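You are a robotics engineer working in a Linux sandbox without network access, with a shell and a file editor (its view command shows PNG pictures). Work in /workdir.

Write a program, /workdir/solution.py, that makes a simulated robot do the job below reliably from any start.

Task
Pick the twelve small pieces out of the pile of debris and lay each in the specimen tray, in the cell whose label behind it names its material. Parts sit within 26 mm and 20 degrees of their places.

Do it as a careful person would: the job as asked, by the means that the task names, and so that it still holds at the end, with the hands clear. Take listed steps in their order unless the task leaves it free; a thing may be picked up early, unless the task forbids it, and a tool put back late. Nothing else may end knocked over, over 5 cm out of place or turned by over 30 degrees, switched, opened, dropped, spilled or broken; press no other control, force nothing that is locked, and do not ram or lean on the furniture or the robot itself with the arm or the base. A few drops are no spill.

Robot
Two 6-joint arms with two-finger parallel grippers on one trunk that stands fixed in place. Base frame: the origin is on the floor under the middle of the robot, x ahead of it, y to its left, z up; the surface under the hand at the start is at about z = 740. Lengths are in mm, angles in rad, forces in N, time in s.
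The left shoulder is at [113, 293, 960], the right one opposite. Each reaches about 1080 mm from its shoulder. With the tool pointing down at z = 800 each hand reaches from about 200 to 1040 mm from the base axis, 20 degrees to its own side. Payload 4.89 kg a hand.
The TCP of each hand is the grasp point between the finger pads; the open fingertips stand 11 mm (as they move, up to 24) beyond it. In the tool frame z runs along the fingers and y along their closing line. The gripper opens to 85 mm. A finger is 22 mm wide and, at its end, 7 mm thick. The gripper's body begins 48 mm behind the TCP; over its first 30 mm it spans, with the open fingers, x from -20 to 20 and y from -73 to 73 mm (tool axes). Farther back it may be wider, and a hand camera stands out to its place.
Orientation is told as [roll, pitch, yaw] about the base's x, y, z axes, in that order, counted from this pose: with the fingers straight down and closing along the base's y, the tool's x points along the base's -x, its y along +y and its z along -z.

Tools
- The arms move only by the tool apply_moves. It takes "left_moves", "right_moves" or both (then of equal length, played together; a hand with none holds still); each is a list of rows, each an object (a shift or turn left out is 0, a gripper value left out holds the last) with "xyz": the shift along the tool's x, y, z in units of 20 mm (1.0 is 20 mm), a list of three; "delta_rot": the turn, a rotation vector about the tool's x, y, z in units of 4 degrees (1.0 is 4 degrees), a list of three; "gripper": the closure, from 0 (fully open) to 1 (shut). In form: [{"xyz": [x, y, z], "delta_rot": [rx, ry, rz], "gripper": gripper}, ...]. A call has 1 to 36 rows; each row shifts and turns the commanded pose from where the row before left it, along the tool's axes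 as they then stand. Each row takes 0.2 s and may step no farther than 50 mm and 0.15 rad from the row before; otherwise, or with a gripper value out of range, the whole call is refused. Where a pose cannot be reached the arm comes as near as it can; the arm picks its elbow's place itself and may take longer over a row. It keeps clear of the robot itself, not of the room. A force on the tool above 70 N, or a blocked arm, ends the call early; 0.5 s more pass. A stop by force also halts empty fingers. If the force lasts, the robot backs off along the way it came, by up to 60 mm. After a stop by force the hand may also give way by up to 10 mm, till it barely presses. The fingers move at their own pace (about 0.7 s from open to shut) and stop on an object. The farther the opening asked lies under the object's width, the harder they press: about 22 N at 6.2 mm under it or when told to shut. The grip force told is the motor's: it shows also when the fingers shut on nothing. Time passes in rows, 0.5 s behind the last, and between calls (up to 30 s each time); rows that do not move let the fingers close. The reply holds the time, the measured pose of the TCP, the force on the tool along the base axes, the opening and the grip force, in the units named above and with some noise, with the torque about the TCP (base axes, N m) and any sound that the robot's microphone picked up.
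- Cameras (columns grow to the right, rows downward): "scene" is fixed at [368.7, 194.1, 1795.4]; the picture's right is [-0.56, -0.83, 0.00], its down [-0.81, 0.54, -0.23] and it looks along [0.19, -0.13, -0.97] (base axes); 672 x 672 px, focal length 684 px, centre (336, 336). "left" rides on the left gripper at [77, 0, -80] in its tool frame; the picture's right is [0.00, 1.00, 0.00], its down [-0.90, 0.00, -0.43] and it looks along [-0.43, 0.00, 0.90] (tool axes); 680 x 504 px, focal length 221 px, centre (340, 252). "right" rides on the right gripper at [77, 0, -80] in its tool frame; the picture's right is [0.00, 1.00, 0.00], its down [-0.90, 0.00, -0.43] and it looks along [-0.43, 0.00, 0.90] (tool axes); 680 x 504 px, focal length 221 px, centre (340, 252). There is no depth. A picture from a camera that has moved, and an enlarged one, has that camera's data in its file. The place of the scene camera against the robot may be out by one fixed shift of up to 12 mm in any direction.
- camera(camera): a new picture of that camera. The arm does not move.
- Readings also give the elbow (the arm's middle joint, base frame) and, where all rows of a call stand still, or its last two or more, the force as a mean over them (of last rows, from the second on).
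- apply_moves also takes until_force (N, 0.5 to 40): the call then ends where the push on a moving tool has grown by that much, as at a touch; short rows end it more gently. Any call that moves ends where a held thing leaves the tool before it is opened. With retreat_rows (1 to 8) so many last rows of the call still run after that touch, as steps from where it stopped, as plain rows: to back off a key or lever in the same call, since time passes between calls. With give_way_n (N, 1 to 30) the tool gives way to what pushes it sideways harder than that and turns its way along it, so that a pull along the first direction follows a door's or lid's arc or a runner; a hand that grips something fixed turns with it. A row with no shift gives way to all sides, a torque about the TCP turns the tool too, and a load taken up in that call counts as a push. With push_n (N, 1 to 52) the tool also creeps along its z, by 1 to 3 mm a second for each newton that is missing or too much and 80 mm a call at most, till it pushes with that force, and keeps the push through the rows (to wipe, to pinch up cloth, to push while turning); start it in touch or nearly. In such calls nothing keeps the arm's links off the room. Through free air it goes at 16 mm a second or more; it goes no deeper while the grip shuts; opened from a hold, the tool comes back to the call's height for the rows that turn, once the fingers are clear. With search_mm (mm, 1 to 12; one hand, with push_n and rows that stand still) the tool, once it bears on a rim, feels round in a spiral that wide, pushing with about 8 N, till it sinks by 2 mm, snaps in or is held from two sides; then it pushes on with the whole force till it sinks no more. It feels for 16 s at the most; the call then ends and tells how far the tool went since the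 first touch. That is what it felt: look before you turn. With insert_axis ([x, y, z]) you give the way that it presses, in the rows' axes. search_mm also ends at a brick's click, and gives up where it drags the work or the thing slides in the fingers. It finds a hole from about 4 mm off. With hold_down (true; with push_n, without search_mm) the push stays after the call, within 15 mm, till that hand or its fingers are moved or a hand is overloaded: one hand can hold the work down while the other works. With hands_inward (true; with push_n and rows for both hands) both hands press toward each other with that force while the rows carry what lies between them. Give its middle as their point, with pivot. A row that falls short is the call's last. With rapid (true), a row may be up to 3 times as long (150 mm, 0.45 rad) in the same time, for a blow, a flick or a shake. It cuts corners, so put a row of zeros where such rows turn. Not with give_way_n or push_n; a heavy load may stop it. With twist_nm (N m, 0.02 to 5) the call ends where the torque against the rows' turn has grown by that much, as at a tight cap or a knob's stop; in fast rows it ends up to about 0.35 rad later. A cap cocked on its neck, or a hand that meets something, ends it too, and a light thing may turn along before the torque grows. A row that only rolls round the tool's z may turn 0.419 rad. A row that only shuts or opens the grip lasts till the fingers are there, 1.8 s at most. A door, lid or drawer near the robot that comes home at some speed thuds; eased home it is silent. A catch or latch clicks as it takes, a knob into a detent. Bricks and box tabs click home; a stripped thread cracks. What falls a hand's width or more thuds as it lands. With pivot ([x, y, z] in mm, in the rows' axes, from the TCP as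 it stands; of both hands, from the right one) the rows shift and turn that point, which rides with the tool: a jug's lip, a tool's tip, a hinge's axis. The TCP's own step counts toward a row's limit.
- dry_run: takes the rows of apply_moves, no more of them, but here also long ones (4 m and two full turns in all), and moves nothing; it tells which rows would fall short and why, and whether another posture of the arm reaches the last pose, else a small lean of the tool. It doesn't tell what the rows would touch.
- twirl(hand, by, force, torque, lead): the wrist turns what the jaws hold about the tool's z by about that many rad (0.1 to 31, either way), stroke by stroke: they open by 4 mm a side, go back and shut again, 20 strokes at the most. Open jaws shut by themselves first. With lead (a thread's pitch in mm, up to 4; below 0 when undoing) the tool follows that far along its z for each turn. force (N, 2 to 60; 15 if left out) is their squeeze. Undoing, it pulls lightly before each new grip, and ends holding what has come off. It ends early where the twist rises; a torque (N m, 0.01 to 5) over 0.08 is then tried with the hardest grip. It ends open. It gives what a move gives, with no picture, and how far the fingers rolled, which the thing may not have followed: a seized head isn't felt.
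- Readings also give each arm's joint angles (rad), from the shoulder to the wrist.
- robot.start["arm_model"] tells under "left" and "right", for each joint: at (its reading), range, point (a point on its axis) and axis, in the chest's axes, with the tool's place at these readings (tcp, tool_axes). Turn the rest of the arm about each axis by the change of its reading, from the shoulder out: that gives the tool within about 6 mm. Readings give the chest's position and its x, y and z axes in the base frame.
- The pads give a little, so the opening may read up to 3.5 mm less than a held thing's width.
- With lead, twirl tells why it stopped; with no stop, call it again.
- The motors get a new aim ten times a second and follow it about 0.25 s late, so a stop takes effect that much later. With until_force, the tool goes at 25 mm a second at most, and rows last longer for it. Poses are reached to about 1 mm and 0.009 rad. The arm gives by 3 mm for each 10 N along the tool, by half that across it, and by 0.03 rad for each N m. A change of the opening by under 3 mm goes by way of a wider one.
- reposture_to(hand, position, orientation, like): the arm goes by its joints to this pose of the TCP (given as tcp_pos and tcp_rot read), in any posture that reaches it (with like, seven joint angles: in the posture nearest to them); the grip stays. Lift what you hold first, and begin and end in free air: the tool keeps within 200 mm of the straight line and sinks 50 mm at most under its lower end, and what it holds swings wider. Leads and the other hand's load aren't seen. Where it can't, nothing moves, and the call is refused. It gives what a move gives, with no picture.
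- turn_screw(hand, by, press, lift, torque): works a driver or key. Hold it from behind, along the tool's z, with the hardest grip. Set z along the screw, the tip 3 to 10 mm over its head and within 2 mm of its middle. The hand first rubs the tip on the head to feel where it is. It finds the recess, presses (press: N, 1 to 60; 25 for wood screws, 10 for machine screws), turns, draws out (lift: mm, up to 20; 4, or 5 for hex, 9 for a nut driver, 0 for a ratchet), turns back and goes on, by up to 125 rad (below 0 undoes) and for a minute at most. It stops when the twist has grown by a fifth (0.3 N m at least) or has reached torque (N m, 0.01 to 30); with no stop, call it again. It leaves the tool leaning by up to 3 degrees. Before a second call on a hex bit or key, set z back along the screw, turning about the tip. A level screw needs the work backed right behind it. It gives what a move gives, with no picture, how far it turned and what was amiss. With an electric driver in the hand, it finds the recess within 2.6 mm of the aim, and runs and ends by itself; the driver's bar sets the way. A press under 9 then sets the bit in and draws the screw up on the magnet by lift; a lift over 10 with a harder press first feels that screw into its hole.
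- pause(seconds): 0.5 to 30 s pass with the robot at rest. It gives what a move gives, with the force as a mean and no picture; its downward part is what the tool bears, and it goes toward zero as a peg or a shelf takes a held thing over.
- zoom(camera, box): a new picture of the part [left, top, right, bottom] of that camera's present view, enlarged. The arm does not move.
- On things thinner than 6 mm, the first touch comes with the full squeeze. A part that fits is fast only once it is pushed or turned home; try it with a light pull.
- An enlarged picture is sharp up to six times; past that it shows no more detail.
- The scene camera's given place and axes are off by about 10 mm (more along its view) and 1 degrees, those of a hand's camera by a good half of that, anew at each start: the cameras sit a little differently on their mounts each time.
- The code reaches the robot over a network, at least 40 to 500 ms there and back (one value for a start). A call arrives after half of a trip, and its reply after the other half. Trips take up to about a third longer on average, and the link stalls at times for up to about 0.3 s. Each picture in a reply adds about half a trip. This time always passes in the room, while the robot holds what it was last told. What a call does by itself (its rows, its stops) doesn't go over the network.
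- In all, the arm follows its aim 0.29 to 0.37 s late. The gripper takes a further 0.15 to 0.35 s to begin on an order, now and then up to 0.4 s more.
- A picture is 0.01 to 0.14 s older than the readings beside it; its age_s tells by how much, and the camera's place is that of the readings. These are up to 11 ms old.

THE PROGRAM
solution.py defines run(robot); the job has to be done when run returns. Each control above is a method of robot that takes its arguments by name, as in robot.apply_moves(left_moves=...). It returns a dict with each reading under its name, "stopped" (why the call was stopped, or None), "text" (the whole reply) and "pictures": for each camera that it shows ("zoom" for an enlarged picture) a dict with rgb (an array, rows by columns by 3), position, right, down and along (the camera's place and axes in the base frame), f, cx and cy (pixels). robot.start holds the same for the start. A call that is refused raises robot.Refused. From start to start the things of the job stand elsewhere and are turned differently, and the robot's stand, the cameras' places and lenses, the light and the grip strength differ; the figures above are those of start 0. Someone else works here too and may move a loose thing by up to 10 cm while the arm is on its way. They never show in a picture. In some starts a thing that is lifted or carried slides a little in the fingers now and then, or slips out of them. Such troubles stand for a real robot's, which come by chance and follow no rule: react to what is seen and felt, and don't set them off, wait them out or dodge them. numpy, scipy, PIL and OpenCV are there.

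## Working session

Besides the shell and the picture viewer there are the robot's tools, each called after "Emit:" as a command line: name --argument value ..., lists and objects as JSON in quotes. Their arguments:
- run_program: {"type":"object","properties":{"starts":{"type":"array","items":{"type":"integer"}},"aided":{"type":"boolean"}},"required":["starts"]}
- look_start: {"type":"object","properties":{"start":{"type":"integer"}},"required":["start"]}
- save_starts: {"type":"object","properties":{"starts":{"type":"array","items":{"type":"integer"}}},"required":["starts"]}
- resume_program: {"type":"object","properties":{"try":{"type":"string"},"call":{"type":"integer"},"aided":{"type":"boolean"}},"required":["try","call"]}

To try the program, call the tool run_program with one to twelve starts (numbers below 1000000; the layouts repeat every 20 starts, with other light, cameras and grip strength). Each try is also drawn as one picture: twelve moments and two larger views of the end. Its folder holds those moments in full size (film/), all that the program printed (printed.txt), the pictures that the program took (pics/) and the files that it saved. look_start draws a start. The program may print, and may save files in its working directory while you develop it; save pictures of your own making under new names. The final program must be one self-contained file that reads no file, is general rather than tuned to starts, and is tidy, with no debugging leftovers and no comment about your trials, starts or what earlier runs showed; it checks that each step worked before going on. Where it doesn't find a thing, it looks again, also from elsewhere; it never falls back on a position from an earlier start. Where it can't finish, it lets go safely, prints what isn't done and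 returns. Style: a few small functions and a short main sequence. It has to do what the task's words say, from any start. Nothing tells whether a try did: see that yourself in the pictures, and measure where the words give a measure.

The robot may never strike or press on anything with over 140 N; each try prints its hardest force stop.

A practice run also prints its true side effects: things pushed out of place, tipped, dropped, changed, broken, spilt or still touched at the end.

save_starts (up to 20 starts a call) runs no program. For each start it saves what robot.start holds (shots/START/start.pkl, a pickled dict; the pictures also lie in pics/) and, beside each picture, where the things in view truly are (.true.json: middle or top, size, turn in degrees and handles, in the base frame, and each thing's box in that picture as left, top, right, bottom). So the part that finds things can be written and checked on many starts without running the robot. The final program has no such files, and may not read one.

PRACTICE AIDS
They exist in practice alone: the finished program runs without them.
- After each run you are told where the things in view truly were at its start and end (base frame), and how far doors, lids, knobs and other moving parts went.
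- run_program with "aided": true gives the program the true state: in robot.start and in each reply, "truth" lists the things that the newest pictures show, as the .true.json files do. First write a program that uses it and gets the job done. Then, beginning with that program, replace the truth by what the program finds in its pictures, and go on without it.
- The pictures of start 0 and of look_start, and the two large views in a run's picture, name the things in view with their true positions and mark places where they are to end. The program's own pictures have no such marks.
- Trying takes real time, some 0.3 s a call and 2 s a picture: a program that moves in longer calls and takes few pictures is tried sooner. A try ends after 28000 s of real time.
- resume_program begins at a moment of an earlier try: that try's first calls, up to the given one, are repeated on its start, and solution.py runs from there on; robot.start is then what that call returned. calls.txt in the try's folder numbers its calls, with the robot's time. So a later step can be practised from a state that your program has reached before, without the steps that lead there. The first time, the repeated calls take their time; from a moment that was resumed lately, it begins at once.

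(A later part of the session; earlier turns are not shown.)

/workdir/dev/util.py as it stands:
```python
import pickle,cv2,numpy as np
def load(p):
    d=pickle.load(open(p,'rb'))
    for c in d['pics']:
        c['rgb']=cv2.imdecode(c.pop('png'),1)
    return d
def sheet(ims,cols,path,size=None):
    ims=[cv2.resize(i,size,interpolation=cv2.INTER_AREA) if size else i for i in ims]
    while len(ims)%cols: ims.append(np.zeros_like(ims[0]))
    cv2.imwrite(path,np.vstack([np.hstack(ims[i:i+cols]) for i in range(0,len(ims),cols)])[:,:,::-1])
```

View /workdir/dev/a.png

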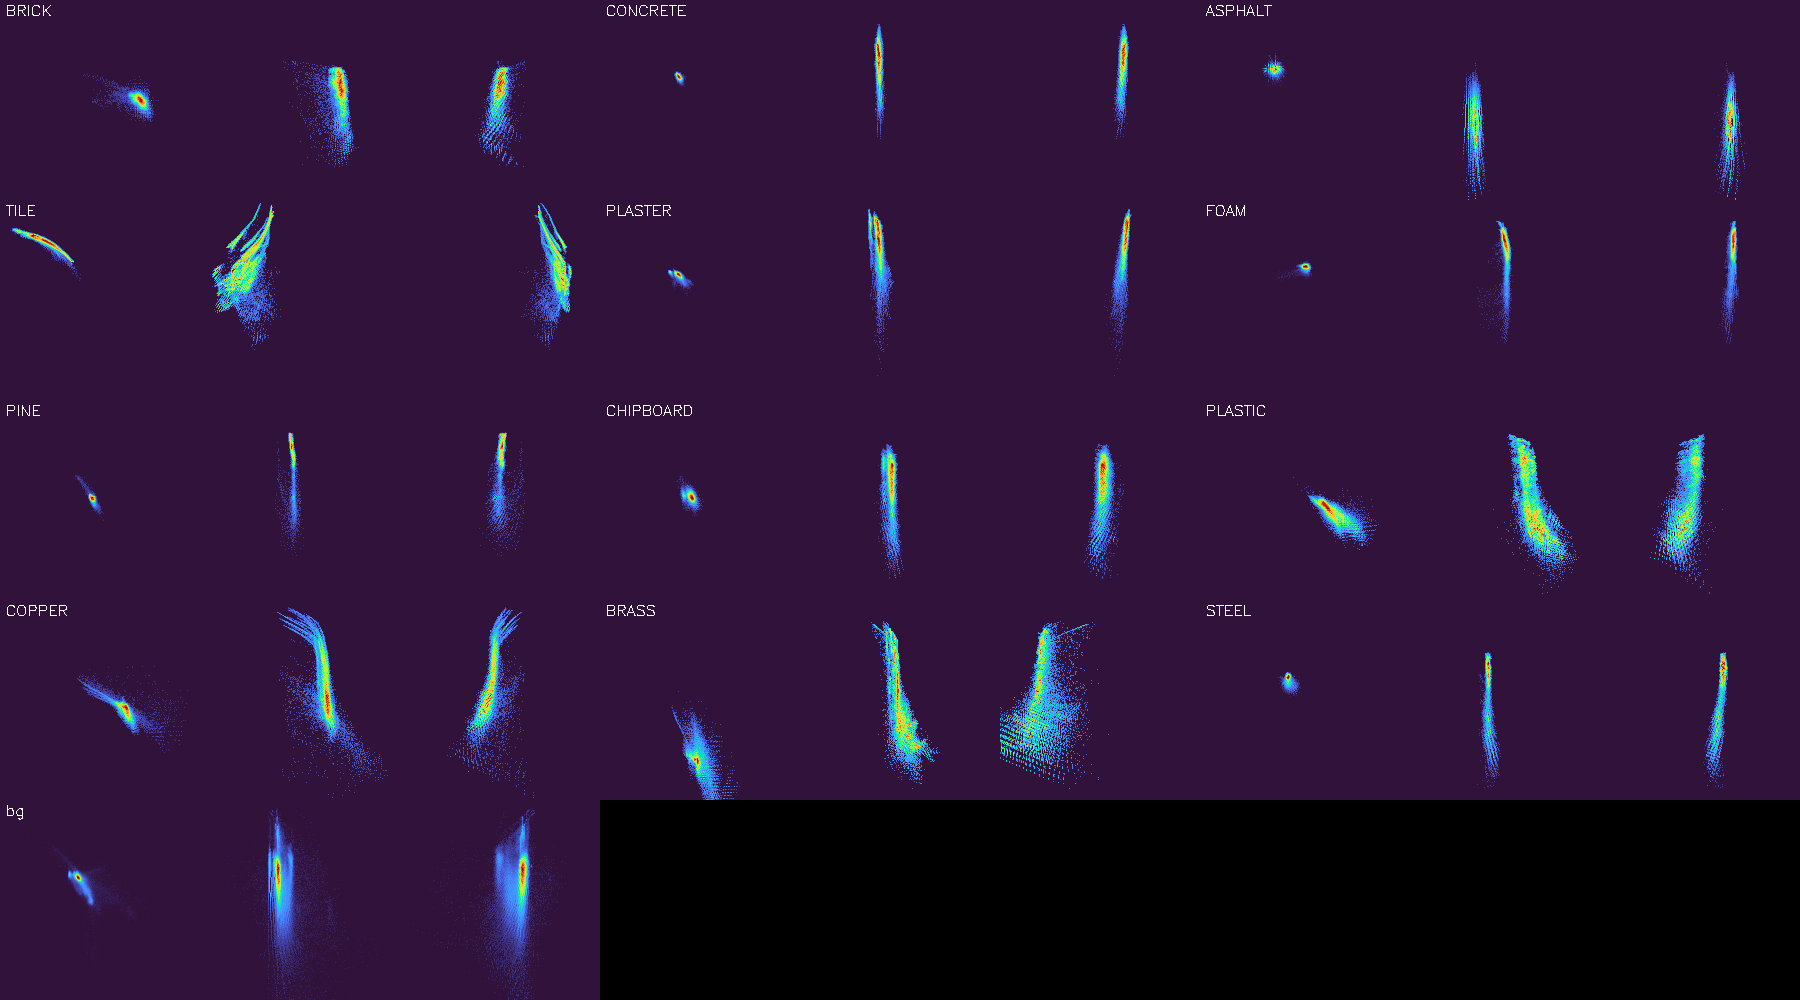

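```bash
cd /workdir; ls; ls dev runs; cat dev/p1_base.py dev/p2_cam.py dev/bodies0.py dev/ds.py
```

```text
dev
pics
runs
shots
solution.py
start0
dev:
a.png
b.png
bodies0.py
cal.py
cal2.py
col.pkl
col.py
collect.py
ds.py
geo.py
mot.py
mounts0.pkl
own.py
p1_base.py
p2_cam.py
prep.py
sc0.png
sc1.png
sc2.png
sc3.png
sc4.png
shape0.pkl
shapefit.py
t1.py
tr.py
trayf.py
util.py

runs:
002_start0
003_start0
004_start0
005_start10
005_start19
005_start2
005_start4
005_start6
005_start9
006_start21
006_start22
006_start23
006_start27
006_start29
006_start30
006_start35
006_start38
"""Sorts the twelve small pieces of debris into the labelled cells of the specimen tray.

The hand cameras are calibrated on the spot, the tray is located and its labels are read. Each
piece is found by matching its shape and colour to the pictures, picked up, laid in its cell the
way round that the sheet behind the tray shows, and looked at again. Units: mm, rad, N.
"""
from itertools import combinations, product

import cv2
import numpy as np
from PIL import Image, ImageDraw, ImageFont
from scipy.optimize import least_squares, linear_sum_assignment
from scipy.spatial import cKDTree
from scipy.spatial.transform import Rotation

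# ---------------------------------------------------------------- geometry

X, Y, Z = np.eye(3)
DEG = np.pi / 180
DOWN = np.diag([-1.0, 1.0, -1.0])  # the axes of a tool that points straight down


def unit(v):
    return v / np.maximum(np.linalg.norm(v, axis=-1, keepdims=True), 1e-9)


def pose(position=(0, 0, 0), axes=np.eye(3)):
    return np.vstack([np.column_stack([axes, position]), [0, 0, 0, 1]])


def turn(vector):
    """The pose that turns by a rotation vector."""
    return pose(axes=Rotation.from_rotvec(vector).as_matrix())


def carry(frame, points):
    return np.asarray(points, float) @ frame[:3, :3].T + frame[:3, 3]


def moved(frame, change):
    """The frame turned about its own origin and shifted, both along the base axes."""
    return pose(frame[:3, 3] + change[:3, 3], change[:3, :3] @ frame[:3, :3])


def angle_between(a, b):
    return np.arccos(np.clip((np.sum(a[:3, :3] * b[:3, :3]) - 1) / 2, -1, 1))


def distance(a, b):
    return np.linalg.norm(a[:3, 3] - b[:3, 3])


def grid(xs, ys, zs):
    return np.stack(np.meshgrid(xs, ys, zs, indexing="ij"), -1).reshape(-1, 3).astype(float)


def span(half, step):
    return np.arange(-(half // step), half // step + 1) * step


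# ---------------------------------------------------------------- shapes

ANGLES = np.arange(24) * 15 * DEG
CIRCLE = np.c_[np.cos(ANGLES), np.sin(ANGLES)]
HEXAGON = CIRCLE / np.cos((ANGLES + 30 * DEG) % (60 * DEG) - 30 * DEG)[:, None]


def level(outline, z):
    outline = np.reshape(outline, (-1, 2))
    return np.c_[outline, np.broadcast_to(z, len(outline))]


def capped(*rings):
    return [rings[0] * 0 + rings[0].mean(0), *rings, rings[-1] * 0 + rings[-1].mean(0)]


def prism(outline, bottom, top):
    return capped(level(outline, bottom), level(outline, top))


def bored(*profile):
    return [level(outline * radius, z) for outline, radius, z in profile + profile[:1]]


def elbow(radius=11, bend=14, leg=15, offset=9):
    axis = [(-leg, -bend, 0), *((bend * np.sin(a), -bend * np.cos(a), a) for a in ANGLES[:7]),
            (bend, leg, np.pi / 2)]
    across, up = radius * CIRCLE[::2].T
    return capped(*(np.c_[x - across * np.sin(a), y + across * np.cos(a), up]
                    + (bend - offset) * (Y - X) for x, y, a in axis))


def triangles(rings):
    """The outward-facing skin over a stack of rings."""
    for lower, upper in zip(rings, rings[1:]):
        for a, b, c, d in zip(lower, np.roll(lower, -1, 0), np.roll(upper, -1, 0), upper):
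            convex = np.cross(b - a, c - a) @ (d - a) <= 0
            yield from ((a, b, c), (a, c, d)) if convex else ((a, b, d), (b, c, d))


class Shape:
    """A solid of known form and colour, with sample points along its edges."""

    def __init__(self, bodies, colour, spacing=1.5):
        faces = np.array([t for rings in bodies for t in triangles(rings)]).round(3) + 0.0
        normals = np.cross(faces[:, 1] - faces[:, 0], faces[:, 2] - faces[:, 0])
        area = np.linalg.norm(normals, axis=1)
        self.faces, self.normals = faces[area > 0.01], unit(normals[area > 0.01])
        self.corners = np.unique(self.faces.reshape(-1, 3), axis=0)
        self.colour = np.array(colour, np.float32)
        sides = {(tuple(face[k - 1]), tuple(face[k])): normal
                 for face, normal in zip(self.faces, self.normals) for k in range(3)}
        samples = []
        for (a, b), normal in sides.items():
            if a < b and normal @ sides.get((b, a), normal) < 0.9995:
                along = np.subtract(b, a)
                count = max(1, round(np.linalg.norm(along) / spacing))
                samples += [(a + along * (k + 0.5) / count, unit(along), normal, sides[b, a])
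                            for k in range(count)]
        self.points, self.along, self.left, self.right = np.transpose(samples, (1, 0, 2))

    def edges(self, frame, eye):
        """Points of the outline and sharp creases seen from the eye, and their outward normals."""
        eye = (eye - frame[:3, 3]) @ frame[:3, :3]
        ray = eye - self.points
        left, right = (self.left * ray).sum(1) > 0, (self.right * ray).sum(1) > 0
        seen = np.flatnonzero((left != right) | (left & ((self.left * self.right).sum(1) < 0.8)))
        front = self.faces - eye
        front = front[(front[:, 0] * self.normals).sum(1) < -0.01]
        share = np.linalg.inv(front.transpose(0, 2, 1)) @ -ray[seen].T
        hidden = (share.min(1) > 1e-6) & (share.sum(1) > 1 + 0.5 / np.linalg.norm(eye))
        seen = seen[~hidden.any(0)]
        out = unit(np.cross(self.along[seen], ray[seen]))
        out *= np.sign((out * (self.left + self.right)[seen]).sum(1) + 1e-9)[:, None]
        return carry(frame, self.points[seen]), out @ frame[:3, :3].T

    def mask(self, frame, camera):
        mask = np.zeros(camera.rgb.shape[:2], np.uint8)
        for face in camera.project(carry(frame, self.faces)):
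            cv2.fillConvexPoly(mask, np.int32(face.round()), 1)
        return mask > 0


# ---------------------------------------------------------------- pictures


class Picture:
    """An image with the pinhole camera that took it."""

    def __init__(self, rgb, frame, f, centre, grey=None):
        self.rgb, self.frame, self.f, self.centre, self.grey = rgb, frame, f, centre, grey
        self.eye = frame[:3, 3]

    @classmethod
    def from_reply(cls, data):
        axes = Rotation.from_matrix(np.array([data["right"], data["down"], data["along"]]).T)
        return cls(data["rgb"], pose(data["position"], axes.as_matrix()), data["f"],
                   np.array([data["cx"], data["cy"]]) - 0.5)

    def remounted(self, mount, grey=None):
        return Picture(self.rgb, self.frame @ mount, self.f, self.centre, grey)

    def project(self, points):
        local = (points - self.eye) @ self.frame[:3, :3]
        return local[..., :2] / local[..., 2:] * self.f + self.centre

    def rays(self, pixels):
        flat = (pixels - self.centre) / self.f
        return unit(np.c_[flat, np.ones(len(flat))] @ self.frame[:3, :3].T)

    def redrawn(self, middle, half, mm, axes=DOWN):
        """The plane through a point, seen square on at mm a pixel; black where it is not shown."""
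        size = int(2 * half / mm)
        local = (middle - self.eye) @ axes
        flat = Picture(None, pose(self.eye, axes), local[2] / mm, size / 2 - local[:2] / mm, self.grey)
        rim = np.float32([[0, 0], [size, 0], [size, size], [0, size]])
        warp = cv2.getPerspectiveTransform(np.float32(self.project(self.eye + flat.rays(rim))), rim)
        flat.rgb = cv2.warpPerspective(np.maximum(self.rgb, 1), warp, (size, size))
        return flat

    def colours(self, rgb):
        """Redness, blueness and brightness relative to the grey of the table."""
        log = np.log(rgb + np.float32(8)) - np.log(np.float32(self.grey) + 8)
        return log @ np.float32([[1, 0, 1 / 3], [-1, -1, 1 / 3], [0, 1, 1 / 3]])


BODIES={
'BRICK':[capped(level([24.1, 10.8, 15, 13.5, -16.3, 15.4, -21.7, 9.3, -20.8, -11.6, -16.4, -15, 17.1, -14.2, 22.5, -10.1],-15.0),level([22, 10, 15.1, 15.3, -16.8, 15.2, -22.5, 9, -22.7, -12.2, -16.4, -16.3, 17.9, -16, 24.5, -10.8],[6.4, 5.5, 5.3, 5.1, 6, 6.4, 5.3, 4.1]),level([14.3, 6.1, 9.5, 9.1, -9.6, 9, -12.6, 5.2, -13.1, -7.5, -10, -9.8, 11.2, -9.9, 14.7, -6.5],[14.3, 14.5, 14.1, 14.3, 14.9, 14.6, 14.5, 13.9]))],
'CONCRETE':[capped(level([23, 12.5, 15.4, 16.3, -16.9, 17.3, -20.9, 10.9, -22.9, -12.2, -17.1, -16.4, 16.6, -15.3, 22.2, -9.4],-15.0),level([22.6, 12, 15.2, 17.2, -16.6, 17.9, -21, 10.5, -21.9, -12.1, -15.6, -16.6, 17.5, -16.2, 22.2, -10.2],[7, 5.5, 6.1, 4.9, 7.6, 6.6, 7.4, 6.2]),level([14.9, 8.5, 10.2, 10.9, -9.3, 10.8, -12.5, 7.4, -13.8, -7, -9.6, -9, 11.1, -10.4, 14.5, -5.9],[14.2, 13.9, 14.5, 14.5, 15.1, 15, 14.4, 14.3]))],
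'ASPHALT':[capped(level([20, 10.8, 15.6, 18.1, -14.4, 16.7, -20.1, 10.8, -20.7, -11.4, -15.2, -13.7, 16.9, -15.3, 19.5, -9.7],-13.0),level([20.4, 11.3, 14.1, 16.8, -16.3, 16.6, -20.1, 9.9, -21.5, -11.9, -15.2, -16.7, 15.8, -14.8, 21.3, -10.4],[5, 6.3, 6.8, 4.1, 6.4, 5.4, 5.9, 6.2]),level([13.1, 7.3, 9.9, 9.2, -10.5, 10.6, -12.4, 6.6, -14, -7.1, -10.6, -9.5, 10.1, -9.5, 14.4, -6.7],[12.9, 12.8, 13.2, 12.7, 13.1, 12.9, 12.6, 13.1]))],
'PLASTER':[capped(level([21.3, 11.1, 13.7, 14.8, -16.8, 14.3, -21.3, 8.2, -21.1, -10.9, -14.7, -14.6, 16.8, -13.8, 20.2, -9.5],-11.5),level([22.2, 11.2, 13.6, 14.8, -15.5, 14.4, -22, 9.1, -21.4, -11.5, -14.7, -15.2, 15.6, -14.5, 21, -9.5],[5.4, 4.8, 4.7, 3.9, 4.4, 5.5, 3.7, 4.1]),level([15.8, 7.2, 9.2, 9.9, -10.4, 8.7, -14.3, 5.9, -12.5, -6.7, -9.6, -9.9, 9.8, -9, 14.2, -6.4],[12, 11.2, 11, 11.4, 11.3, 10.8, 11.6, 11.3]))],
'FOAM':[capped(level([21.9, 13.5, 14.2, 16.2, -17.8, 16.7, -21.3, 11.2, -21.7, -12, -16.8, -15, 19.5, -17.8, 21.6, -10.8],-16.0),level([23.9, 13.5, 13.9, 17.3, -18.4, 18.6, -22.6, 10.7, -22.8, -12.6, -17.3, -17.9, 17, -16.8, 22.7, -11],[7.8, 8.1, 4.7, 5.7, 6.1, 8.2, 4.6, 7.9]),level([14.4, 11.2, 9.9, 11.9, -10.9, 10.9, -14, 7.1, -15.1, -7.9, -11.7, -8.3, 9.8, -9.5, 13.5, -7.1],[15.6, 15.5, 16.2, 15.7, 16.3, 16, 14.8, 15.4]))],
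'TILE':[prism([22.9, 5.6, 12.2, 16.3, -22.6, 16.5, -22.7, -17, 19.9, -17.1],0,8.5)],
'PINE':[prism([24.7, 3.2, 21.5, 8.5, 23.2, 13.9, 0, 13, -22.3, 14, -22.8, 9.1, -25, 4, -19.3, 0.5, -17, -3.6, -19.2, -13.6, -0.8, -12.9, 16, -13.3, 14.3, -8.5, 20.7, 0.2],-12,12)],
'CHIPBOARD':[prism([22.6, -3.4, 16.8, 6.8, 12.3, 17.6, 1.1, 17.2, -11.1, 18.1, -12.3, 13.6, -16.8, 7.8, -19.5, 1.8, -22.8, -1.7, -19.4, -10, -18.1, -18, 0, -18.1, 9.4, -18.4, 15.4, -10.2],-9.5,9.2)],
'PLASTIC':[bored((CIRCLE,20,-12),(CIRCLE,20,12),(CIRCLE,16.8,12),(CIRCLE,16.8,-12))],
'COPPER':[elbow()],
'BRASS':[bored((HEXAGON,15,-14),(HEXAGON,15,-3),(CIRCLE,13,-3),(CIRCLE,13,14),(CIRCLE,9,14),(CIRCLE,9,-14))],
'STEEL':[bored((HEXAGON,15,-9),(HEXAGON,15,9),(CIRCLE,9,9),(CIRCLE,9,-9))]}
# dataset helpers (exec after the vision parts)
import pickle,glob,time,sys
from util import load,sheet
from mot import NAMES
LAB=['BRICK','CONCRETE','ASPHALT','TILE','PLASTER','FOAM','PINE','CHIPBOARD','PLASTIC','COPPER','BRASS','STEEL']
N2L=dict(zip(NAMES,LAB)); L2N=dict(zip(LAB,NAMES))
RUNS=sorted(glob.glob('../runs/006_*'))+['../runs/005_start19','../runs/005_start4','../runs/005_start6']
def grey_of(pics,tray):
    pts=grid(span(130,6),span(250,6),[0]); pts=pts[(abs(pts[:,0])>100)|(abs(pts[:,1])>220)]+tray
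    out=[]
    for p in pics:
        u=np.int32(p.project(pts).round()); u=u[(u>=0).all(1)&(u<p.rgb.shape[1::-1]).all(1)]; out.append(p.rgb[u[:,1],u[:,0]])
    return np.median(np.vstack(out),0)
def dataset(f):
    d=load(f+'/data.pkl'); M=pickle.load(open(f+'/mounts.pkl','rb')); M={h:pose(m[:3])@turn(m[3:]) for h,m in M.items()}; M['scene']=np.eye(4)
    for c in d['pics']: c['P']=Picture.from_reply(c).remounted(M[c['cam']])
    for h in M:
        g=grey_of([c['P'] for c in d['pics'] if c['cam']==h and c['tag'][0] in('full','calib')],d['truth']['tray'])
        for c in d['pics']:
            if c['cam']==h: c['P'].grey=g
    return d
def true_pose(t):
    T=pose(np.r_[t['centre'][:2],np.mean(t['foot_top_z']) if not t['tilt'] else t['centre'][2]])@turn(Z*t['yaw']*DEG)
    return T@pose([-3.7,2.5,0]) if 'elbow' in t['name'] else T
```

```bash
cd /workdir; cat dev/mot.py dev/collect.py dev/cal.py dev/trayf.py dev/util.py
```

```text
import numpy as np, cv2, pickle, time, json
from scipy.spatial.transform import Rotation as Rot
R0=np.diag([-1.,1,-1])
def rpy(r): return Rot.from_euler('xyz',r).as_matrix()@R0
CAM=np.array([77.,0,-80])
def proj(c,P):
    d=np.asarray(P,float)-c['position']
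    z=d@c['along']
    return np.stack([c['cx']+c['f']*(d@c['right'])/z,c['cy']+c['f']*(d@c['down'])/z],-1)
class H:
    def __init__(s,robot):
        s.r=robot; s.st=robot.start; s.log=[]; s.truth={}; s.note(robot.start); s.out=open('log.txt','w')
    def note(s,r):
        for t in r.get('truth') or []: s.truth[t['name']]=t
    def pose(s,h): return np.array(s.st[h+'_tcp_pos'],float), rpy(s.st[h+'_tcp_rot'])
    def rows(s,h,p,R,grip=None,step=45):
        p0,Ra=s.pose(h); p=np.array(p,float)
        e0=Rot.from_matrix(Ra@R0).as_euler('xyz'); e1=Rot.from_matrix(R@R0).as_euler('xyz')
        n=int(max(1,np.ceil(np.linalg.norm(p-p0)/step),np.ceil(np.linalg.norm(e1-e0)/0.13)))
        rows=[]
        for i in range(n):
            Ri=rpy(e0+(e1-e0)*i/n); Rj=rpy(e0+(e1-e0)*(i+1)/n)
            row={'xyz':(Ri.T@(p-p0)/n/20).tolist(),'delta_rot':(np.degrees(Rot.from_matrix(Ri.T@Rj).as_rotvec())/4).tolist()}
            if grip is not None: row['gripper']=grip
            rows.append(row)
        return rows
    def go(s,h,p,R,grip=None,step=45,settle=2,**kw):
        rows=s.rows(h,p,R,grip,step)+[{'xyz':[0,0,0]}]*settle
        while rows:
            s.st=s.r.apply_moves(**{h+'_moves':rows[:36]},**kw); rows=rows[36:]
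        q,Rq=s.pose(h)
        print('go',h,np.round(p,1),'err',(q-p).round(1),np.degrees(Rot.from_matrix(Rq@R.T).as_rotvec()).round(2),s.st['stopped'],'t',s.st['t'],s.st[h+'_joint angles'],file=s.out,flush=True)
        return s.st
    def cam(s,h):
        p,R=s.pose(h)
        return dict(position=p+R@CAM,right=R@[0,1,0],down=R@[-.9023,0,-.4312],along=R@[-.4312,0,.9023],f=221.4,cx=340,cy=252)
    def shot(s,h,tag,P=None,half=45):
        if P is None: r=s.r.camera(camera=h); c=r['pictures'][h]
        else:
            c=s.cam(h) if h!='scene' else s.r.start['pictures']['scene']
            u=proj(c,P); k=half*c['f']/((P-c['position'])@c['along']); kx=k*(680/504 if h!='scene' else 1)
            W,Hh=(672,672) if h=='scene' else (680,504)
            k=min(k,Hh/2); kx=min(kx,W/2); u=np.clip(u,[kx,k],[W-kx,Hh-k])
            r=s.r.zoom(camera=h,box=[int(u[0]-kx),int(u[1]-k),int(u[0]+kx),int(u[1]+k)]); c=r['pictures']['zoom']
        s.note(r)
        c=dict(c); c['tag']=tag; c['cam']=h; c['truth']=r.get('truth')
        if h!='scene': c['tcp']=s.pose(h); c['width']=s.st[h+'_grip_width']
        c['png']=cv2.imencode('.png',c['rgb'])[1]; rgb=c.pop('rgb')
        s.log.append(c); return dict(c,rgb=rgb)
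    def save(s): pickle.dump(dict(pics=s.log,truth=s.truth),open('data.pkl','wb'))
    def calib(s,h,c):
        for i,e in enumerate([(0,0,0),(0,0.3,1.2),(0.35,-0.2,0.6),(-0.35,-0.2,-0.6),(0,0.3,-1.2),(0,-0.35,0)]):
            R=rpy(e); cam=np.array(c)-R@[-.2,0,.98]*260
            s.go(h,cam-R@CAM,R); s.shot(h,('calib',i),np.array(c),half=130)
PARK={'left':[380,560,1130],'right':[380,-560,1130]}
NAMES=['brick lump','concrete lump','asphalt lump','tile shard','plaster chunk','insulation chunk','pine stub','chipboard corner','waste pipe ring','copper elbow','brass fitting','rusty nut']
import numpy as np, cv2, pickle, time, json
from scipy.spatial.transform import Rotation as Rot
R0=np.diag([-1.,1,-1])
def rpy(r): return Rot.from_euler('xyz',r).as_matrix()@R0
CAM=np.array([77.,0,-80])
def proj(c,P):
    d=np.asarray(P,float)-c['position']
    z=d@c['along']
    return np.stack([c['cx']+c['f']*(d@c['right'])/z,c['cy']+c['f']*(d@c['down'])/z],-1)
class H:
    def __init__(s,robot):
        s.r=robot; s.st=robot.start; s.log=[]; s.truth={}; s.note(robot.start); s.out=open('log.txt','w')
    def note(s,r):
        for t in r.get('truth') or []: s.truth[t['name']]=t
    def pose(s,h): return np.array(s.st[h+'_tcp_pos'],float), rpy(s.st[h+'_tcp_rot'])
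    def rows(s,h,p,R,grip=None,step=45):
        p0,Ra=s.pose(h); p=np.array(p,float)
        e0=Rot.from_matrix(Ra@R0).as_euler('xyz'); e1=Rot.from_matrix(R@R0).as_euler('xyz')
        n=int(max(1,np.ceil(np.linalg.norm(p-p0)/step),np.ceil(np.linalg.norm(e1-e0)/0.13)))
        rows=[]
        for i in range(n):
            Ri=rpy(e0+(e1-e0)*i/n); Rj=rpy(e0+(e1-e0)*(i+1)/n)
            row={'xyz':(Ri.T@(p-p0)/n/20).tolist(),'delta_rot':(np.degrees(Rot.from_matrix(Ri.T@Rj).as_rotvec())/4).tolist()}
            if grip is not None: row['gripper']=grip
            rows.append(row)
        return rows
    def go(s,h,p,R,grip=None,step=45,settle=2,**kw):
        rows=s.rows(h,p,R,grip,step)+[{'xyz':[0,0,0]}]*settle
        while rows:
            s.st=s.r.apply_moves(**{h+'_moves':rows[:36]},**kw); rows=rows[36:]
        q,Rq=s.pose(h)
        print('go',h,np.round(p,1),'err',(q-p).round(1),np.degrees(Rot.from_matrix(Rq@R.T).as_rotvec()).round(2),s.st['stopped'],'t',s.st['t'],s.st[h+'_joint angles'],file=s.out,flush=True)
        return s.st
    def cam(s,h):
        p,R=s.pose(h)
        return dict(position=p+R@CAM,right=R@[0,1,0],down=R@[-.9023,0,-.4312],along=R@[-.4312,0,.9023],f=221.4,cx=340,cy=252)
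    def shot(s,h,tag,P=None,half=45):
        if P is None: r=s.r.camera(camera=h); c=r['pictures'][h]
        else:
            c=s.cam(h) if h!='scene' else s.r.start['pictures']['scene']
            u=proj(c,P); k=half*c['f']/((P-c['position'])@c['along']); kx=k*(680/504 if h!='scene' else 1)
            W,Hh=(672,672) if h=='scene' else (680,504)
            k=min(k,Hh/2); kx=min(kx,W/2); u=np.clip(u,[kx,k],[W-kx,Hh-k])
            r=s.r.zoom(camera=h,box=[int(u[0]-kx),int(u[1]-k),int(u[0]+kx),int(u[1]+k)]); c=r['pictures']['zoom']
        s.note(r)
        c=dict(c); c['tag']=tag; c['cam']=h; c['truth']=r.get('truth')
        if h!='scene': c['tcp']=s.pose(h); c['width']=s.st[h+'_grip_width']
        c['png']=cv2.imencode('.png',c['rgb'])[1]; rgb=c.pop('rgb')
        s.log.append(c); return dict(c,rgb=rgb)
    def save(s): pickle.dump(dict(pics=s.log,truth=s.truth),open('data.pkl','wb'))
    def calib(s,h,c):
        for i,e in enumerate([(0,0,0),(0,0.3,1.2),(0.35,-0.2,0.6),(-0.35,-0.2,-0.6),(0,0.3,-1.2),(0,-0.35,0)]):
            R=rpy(e); cam=np.array(c)-R@[-.2,0,.98]*260
            s.go(h,cam-R@CAM,R); s.shot(h,('calib',i),np.array(c),half=130)
PARK={'left':[380,560,1130],'right':[380,-560,1130]}
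NAMES=['brick lump','concrete lump','asphalt lump','tile shard','plaster chunk','insulation chunk','pine stub','chipboard corner','waste pipe ring','copper elbow','brass fitting','rusty nut']
SIDE={'left':1,'right':-1}
def unit(v): return v/np.maximum(np.linalg.norm(v,axis=-1,keepdims=True),1e-9)
def posture(hand,p,R):
    s=SIDE[hand]; W=p-242*R[:,2]-[60,420*s,960]
    head=np.arctan2(W[1],W[0])+s*np.arcsin(min(1,134/np.hypot(*W[:2])))
    n=np.array([-np.sin(head),np.cos(head),0]); u=unit(np.cross(R[:,2],n))
    return np.linalg.norm(W+134*s*n-100*u),np.arctan2(R[:,1]@-u,R[:,0]@-u),head
def orient(yaw,lean): return Rot.from_rotvec(lean).as_matrix()@Rot.from_euler('z',yaw).as_matrix()@R0
def look(h,hand,c,t,tag,yaw=0,lean=(0,0,0),half=55,grip=0):
    d=unit(np.r_[c[:2]-[60,420*SIDE[hand]],0])
    for extra in (0,.15,.3,.45,.6):
        R=orient(yaw,np.array(lean)+extra*np.cross(d,[0,0,1])); p=c-R@t
        st,tw,_=posture(hand,p,R)
        if st<800: break
    h.go(hand,p,R,grip=grip); print('   pred',round(st),round(tw,3),extra,file=h.out)
    h.shot(hand,tag,c,half=half)
LABELS=np.array([(x,y) for x in (74.5,-7.5) for y in 67*(2.5-np.arange(6))])
def spot_tray(c,centre,half,mm,yaws):
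    g=np.arange(-half,half,1.); X,Y=np.meshgrid(centre[0]+g,centre[1]+g,indexing='ij')
    im=cv2.remap(c['rgb'][...,2],proj(c,np.dstack([X,Y,0*X+764])).astype(np.float32),None,cv2.INTER_LINEAR,borderMode=cv2.BORDER_REPLICATE)
    im=cv2.resize(np.log(np.float32(cv2.dilate(im,np.ones((3,3))))+20),None,fx=1/mm,fy=1/mm,interpolation=cv2.INTER_AREA)
    t=np.zeros((480,480),np.float32)
    for x,y in LABELS+240: t[round(x-8):round(x+8),round(y-31.5):round(y+31.5)]=1
    t=t-cv2.GaussianBlur(t,(0,0),10); im=im-cv2.GaussianBlur(im,(0,0),10/mm)
    im=im/(np.sqrt(cv2.GaussianBlur(im**2,(0,0),20/mm))+.1)
    best=[]
    for a in yaws:
        k=cv2.resize(cv2.warpAffine(t,cv2.getRotationMatrix2D((239.5,239.5),a,1),(480,480)),None,fx=1/mm,fy=1/mm,interpolation=cv2.INTER_AREA)
        m=cv2.filter2D(im,-1,k/abs(k).sum(),borderType=cv2.BORDER_CONSTANT); i,j=np.unravel_index(m.argmax(),m.shape)
        best.append((float(m.max()),a,centre[0]-half+i*mm,centre[1]-half+j*mm))
    return max(best),best
def run(robot):
    h=H(robot); rng=np.random.default_rng(int(robot.start['left_tcp_pos'][0]*10))
    for a in PARK: h.go(a,PARK[a],R0)
    full=h.shot('scene',('full',))
    T=dict(h.truth)
    b,_=spot_tray(full,(600,0),600,4,np.arange(-4,5,2.)); tray=np.array([b[2],b[3],740.]); h.truth['tray']=tray
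    for y in (-480,-160,160,480): h.shot('scene',('tile',y),tray+[45,y,0],half=290)
    for hand in ('right','left'):
        s=SIDE[hand]; c=tray+[70,s*130,0]
        for i,(t,yaw,lean) in enumerate([((40,-80,160),0,(0,0,0)),((90,80,160),0,(0,0,0)),((50,0,170),1.1,(.35,-.15,0)),((50,0,130),-1.1,(-.35,-.15,0)),((20,0,180),0,(0,-.35,0))]):
            look(h,hand,c,np.array(t),('calib',i),yaw,lean,half=120)
        look(h,hand,tray+[0,0,24],np.array([50,s*-40,190]),('tray',),half=190)
        for n in NAMES:
            c0=np.array(T[n]['centre']); c=c0+np.r_[rng.normal(0,6,2),0]
            if (c0[1]>0)!=(hand=='left'): continue
            look(h,hand,c,np.array([77,-60,90]),(n,'A'))
            look(h,hand,c,np.array([45,70,90]),(n,'B'))
            yaw=(np.radians(T[n]['yaw'])+np.pi/2)%np.pi-np.pi/2
            look(h,hand,c0,np.array([0,0,80]),(n,'C'),yaw,half=45,grip=0.4)
        p,R=h.pose(hand); h.go(hand,[p[0],p[1],950],R)
        h.go(hand,PARK[hand],R0)
    h.save()
import numpy as np, cv2, itertools
from scipy.spatial.transform import Rotation as Rot
from scipy.optimize import least_squares
def axes(c): return np.array([c['right'],c['down'],c['along']],float).T
def corrected(c,m):
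    A=Rot.from_matrix(axes(c)).as_matrix()
    B=A@Rot.from_rotvec(m[3:6]).as_matrix()
    return dict(c,position=c['position']+A@m[:3],right=B[:,0],down=B[:,1],along=B[:,2],f=c['f'])
def proj(c,P):
    d=(np.asarray(P,float)-c['position'])@axes(c)
    return d[...,:2]/d[...,2:]*c['f']+[c['cx']-.5,c['cy']-.5]
def rays(c,uv):
    d=np.c_[(uv-[c['cx']-.5,c['cy']-.5])/c['f'],np.ones(len(uv))]@axes(c).T
    return d/np.linalg.norm(d,axis=1)[:,None]
def ortho(c,centre,half,mm,z=None):
    n=int(2*half/mm); g=(np.arange(n)-n/2)*mm
    X,Y=np.meshgrid(centre[0]+g,centre[1]+g)
    P=np.dstack([X,Y,np.full_like(X,centre[2] if z is None else z)])
    uv=proj(c,P).astype(np.float32)
    return cv2.remap(c['rgb'],uv,None,cv2.INTER_LINEAR),P
def matches(pics,centre,half=170,mm=.6):
    sift=cv2.SIFT_create(2500,enable_precise_upscale=True); F=[]
    for c in pics:
        im,P=ortho(c,centre,half,mm)
        k,d=sift.detectAndCompute(cv2.cvtColor(im,cv2.COLOR_RGB2GRAY),cv2.erode(np.uint8(im.any(2)),np.ones((9,9))))
        xy=P[0,0,:2]+np.array([p.pt for p in k])*mm
        F.append((xy,d,proj(c,np.c_[xy,np.full(len(xy),centre[2])])))
    M=[]
    for i,j in itertools.combinations(range(len(pics)),2):
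        near=np.uint8(np.linalg.norm(F[i][0][:,None]-F[j][0],axis=2)<45)
        m=cv2.BFMatcher().knnMatch(F[i][1],F[j][1],2,mask=near)
        m=np.array([(a[0].queryIdx,a[0].trainIdx) for a in m if len(a)==2 and a[0].distance<.7*a[1].distance])
        if len(m)>10: M.append((i,j,F[i][2][m[:,0]],F[j][2][m[:,1]]))
    return M
def gaps(m,pics,M,pts=False):
    C=[corrected(c,m) for c in pics]; out=[];PP=[]
    for i,j,a,b in M:
        u,v=rays(C[i],a),rays(C[j],b); n=np.cross(u,v); base=C[j]['position']-C[i]['position']
        nn=np.linalg.norm(n,axis=1)
        out.append(250*(n@base)/np.hypot(np.linalg.norm(np.cross(u,base),axis=1),np.linalg.norm(np.cross(v,base),axis=1)))
        PP.append(C[i]['position']+u*((np.cross(base,v)*n).sum(1)/nn**2)[:,None])
    return np.vstack(PP) if pts else np.concatenate(out)
def calibrate(pics,M):
    m=np.zeros(6)
    for s in (3,.3):
        m=least_squares(gaps,m,args=(pics,M),loss='cauchy',f_scale=s,x_scale=[1,1,1,.003,.003,.003]).x
    return m
if __name__=='__main__':
    from util import *
    import time,pickle
    d=load('../runs/004_start0/data.pkl'); mounts={}
    for h,s in (('right',-1),('left',1)):
        pics=[c for c in d['pics'] if c['tag'][0] in('calib','tray') and c['cam']==h]
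        for sub in ([0,1,2,3,4,5,6,7,9],[1,2,3,4,6,9],[0,1,4,6,9],[1,2,3,9]):
            t=time.time(); pp=[pics[i] for i in sub]
            M=matches(pp,[600,50+s*100,740]); m=calibrate(pp,M); g=gaps(m,pp,M); P=gaps(m,pp,M,1)[abs(g)<.4]
            print(h,len(g),m[:3].round(2),np.degrees(m[3:]).round(3),np.median(abs(g)).round(3),np.percentile(P[:,2],[5,25,50,75]).round(2),round(time.time()-t,1))
            mounts.setdefault(h,m)
        pp=list(pics); M=matches(pp,[600,50+s*100,740])
        for n in {c['tag'][0] for c in d['pics'] if c['cam']==h and c['tag'][0] in d['truth']}:
            q=[c for c in d['pics'] if c['tag'][0]==n]
            M+=[(i+len(pp),j+len(pp),a,b) for i,j,a,b in matches(q,[*d['truth'][n]['centre'][:2],740],70,.25)]; pp+=q
        m=calibrate(pp,M); g=gaps(m,pp,M); P=gaps(m,pp,M,1)[abs(g)<.4]
        print('all',len(g),m[:3].round(2),np.degrees(m[3:]).round(3),np.median(abs(g)).round(3),np.percentile(P[:,2],[5,25,50,75]).round(2))
        mounts[h]=m
    pickle.dump(mounts,open('mounts0.pkl','wb'))
LABELS=np.array([(x,y) for x in (74.5,-7.5) for y in 67*(2.5-np.arange(6))])
def spot_tray(c,centre,half,mm,yaws):
    g=np.arange(-half,half,1.); X,Y=np.meshgrid(centre[0]+g,centre[1]+g,indexing='ij')
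    im=cv2.remap(c['rgb'][...,2],proj(c,np.dstack([X,Y,0*X+764])).astype(np.float32),None,cv2.INTER_LINEAR,borderMode=cv2.BORDER_REPLICATE)
    im=cv2.resize(np.log(np.float32(cv2.dilate(im,np.ones((3,3))))+20),None,fx=1/mm,fy=1/mm,interpolation=cv2.INTER_AREA)
    t=np.zeros((480,480),np.float32)
    for x,y in LABELS+240: t[round(x-8):round(x+8),round(y-31.5):round(y+31.5)]=1
    t=t-cv2.GaussianBlur(t,(0,0),10); im=im-cv2.GaussianBlur(im,(0,0),10/mm)
    im=im/(np.sqrt(cv2.GaussianBlur(im**2,(0,0),20/mm))+.1)
    best=[]
    for a in yaws:
        k=cv2.resize(cv2.warpAffine(t,cv2.getRotationMatrix2D((239.5,239.5),a,1),(480,480)),None,fx=1/mm,fy=1/mm,interpolation=cv2.INTER_AREA)
        m=cv2.filter2D(im,-1,k/abs(k).sum(),borderType=cv2.BORDER_CONSTANT); i,j=np.unravel_index(m.argmax(),m.shape)
        best.append((float(m.max()),a,centre[0]-half+i*mm,centre[1]-half+j*mm))
    return max(best),best
import pickle,cv2,numpy as np
def load(p):
    d=pickle.load(open(p,'rb'))
    for c in d['pics']:
        c['rgb']=cv2.imdecode(c.pop('png'),1)
    return d
def sheet(ims,cols,path,size=None):
    ims=[cv2.resize(i,size,interpolation=cv2.INTER_AREA) if size else i for i in ims]
    while len(ims)%cols: ims.append(np.zeros_like(ims[0]))
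    cv2.imwrite(path,np.vstack([np.hstack(ims[i:i+cols]) for i in range(0,len(ims),cols)])[:,:,::-1])
```

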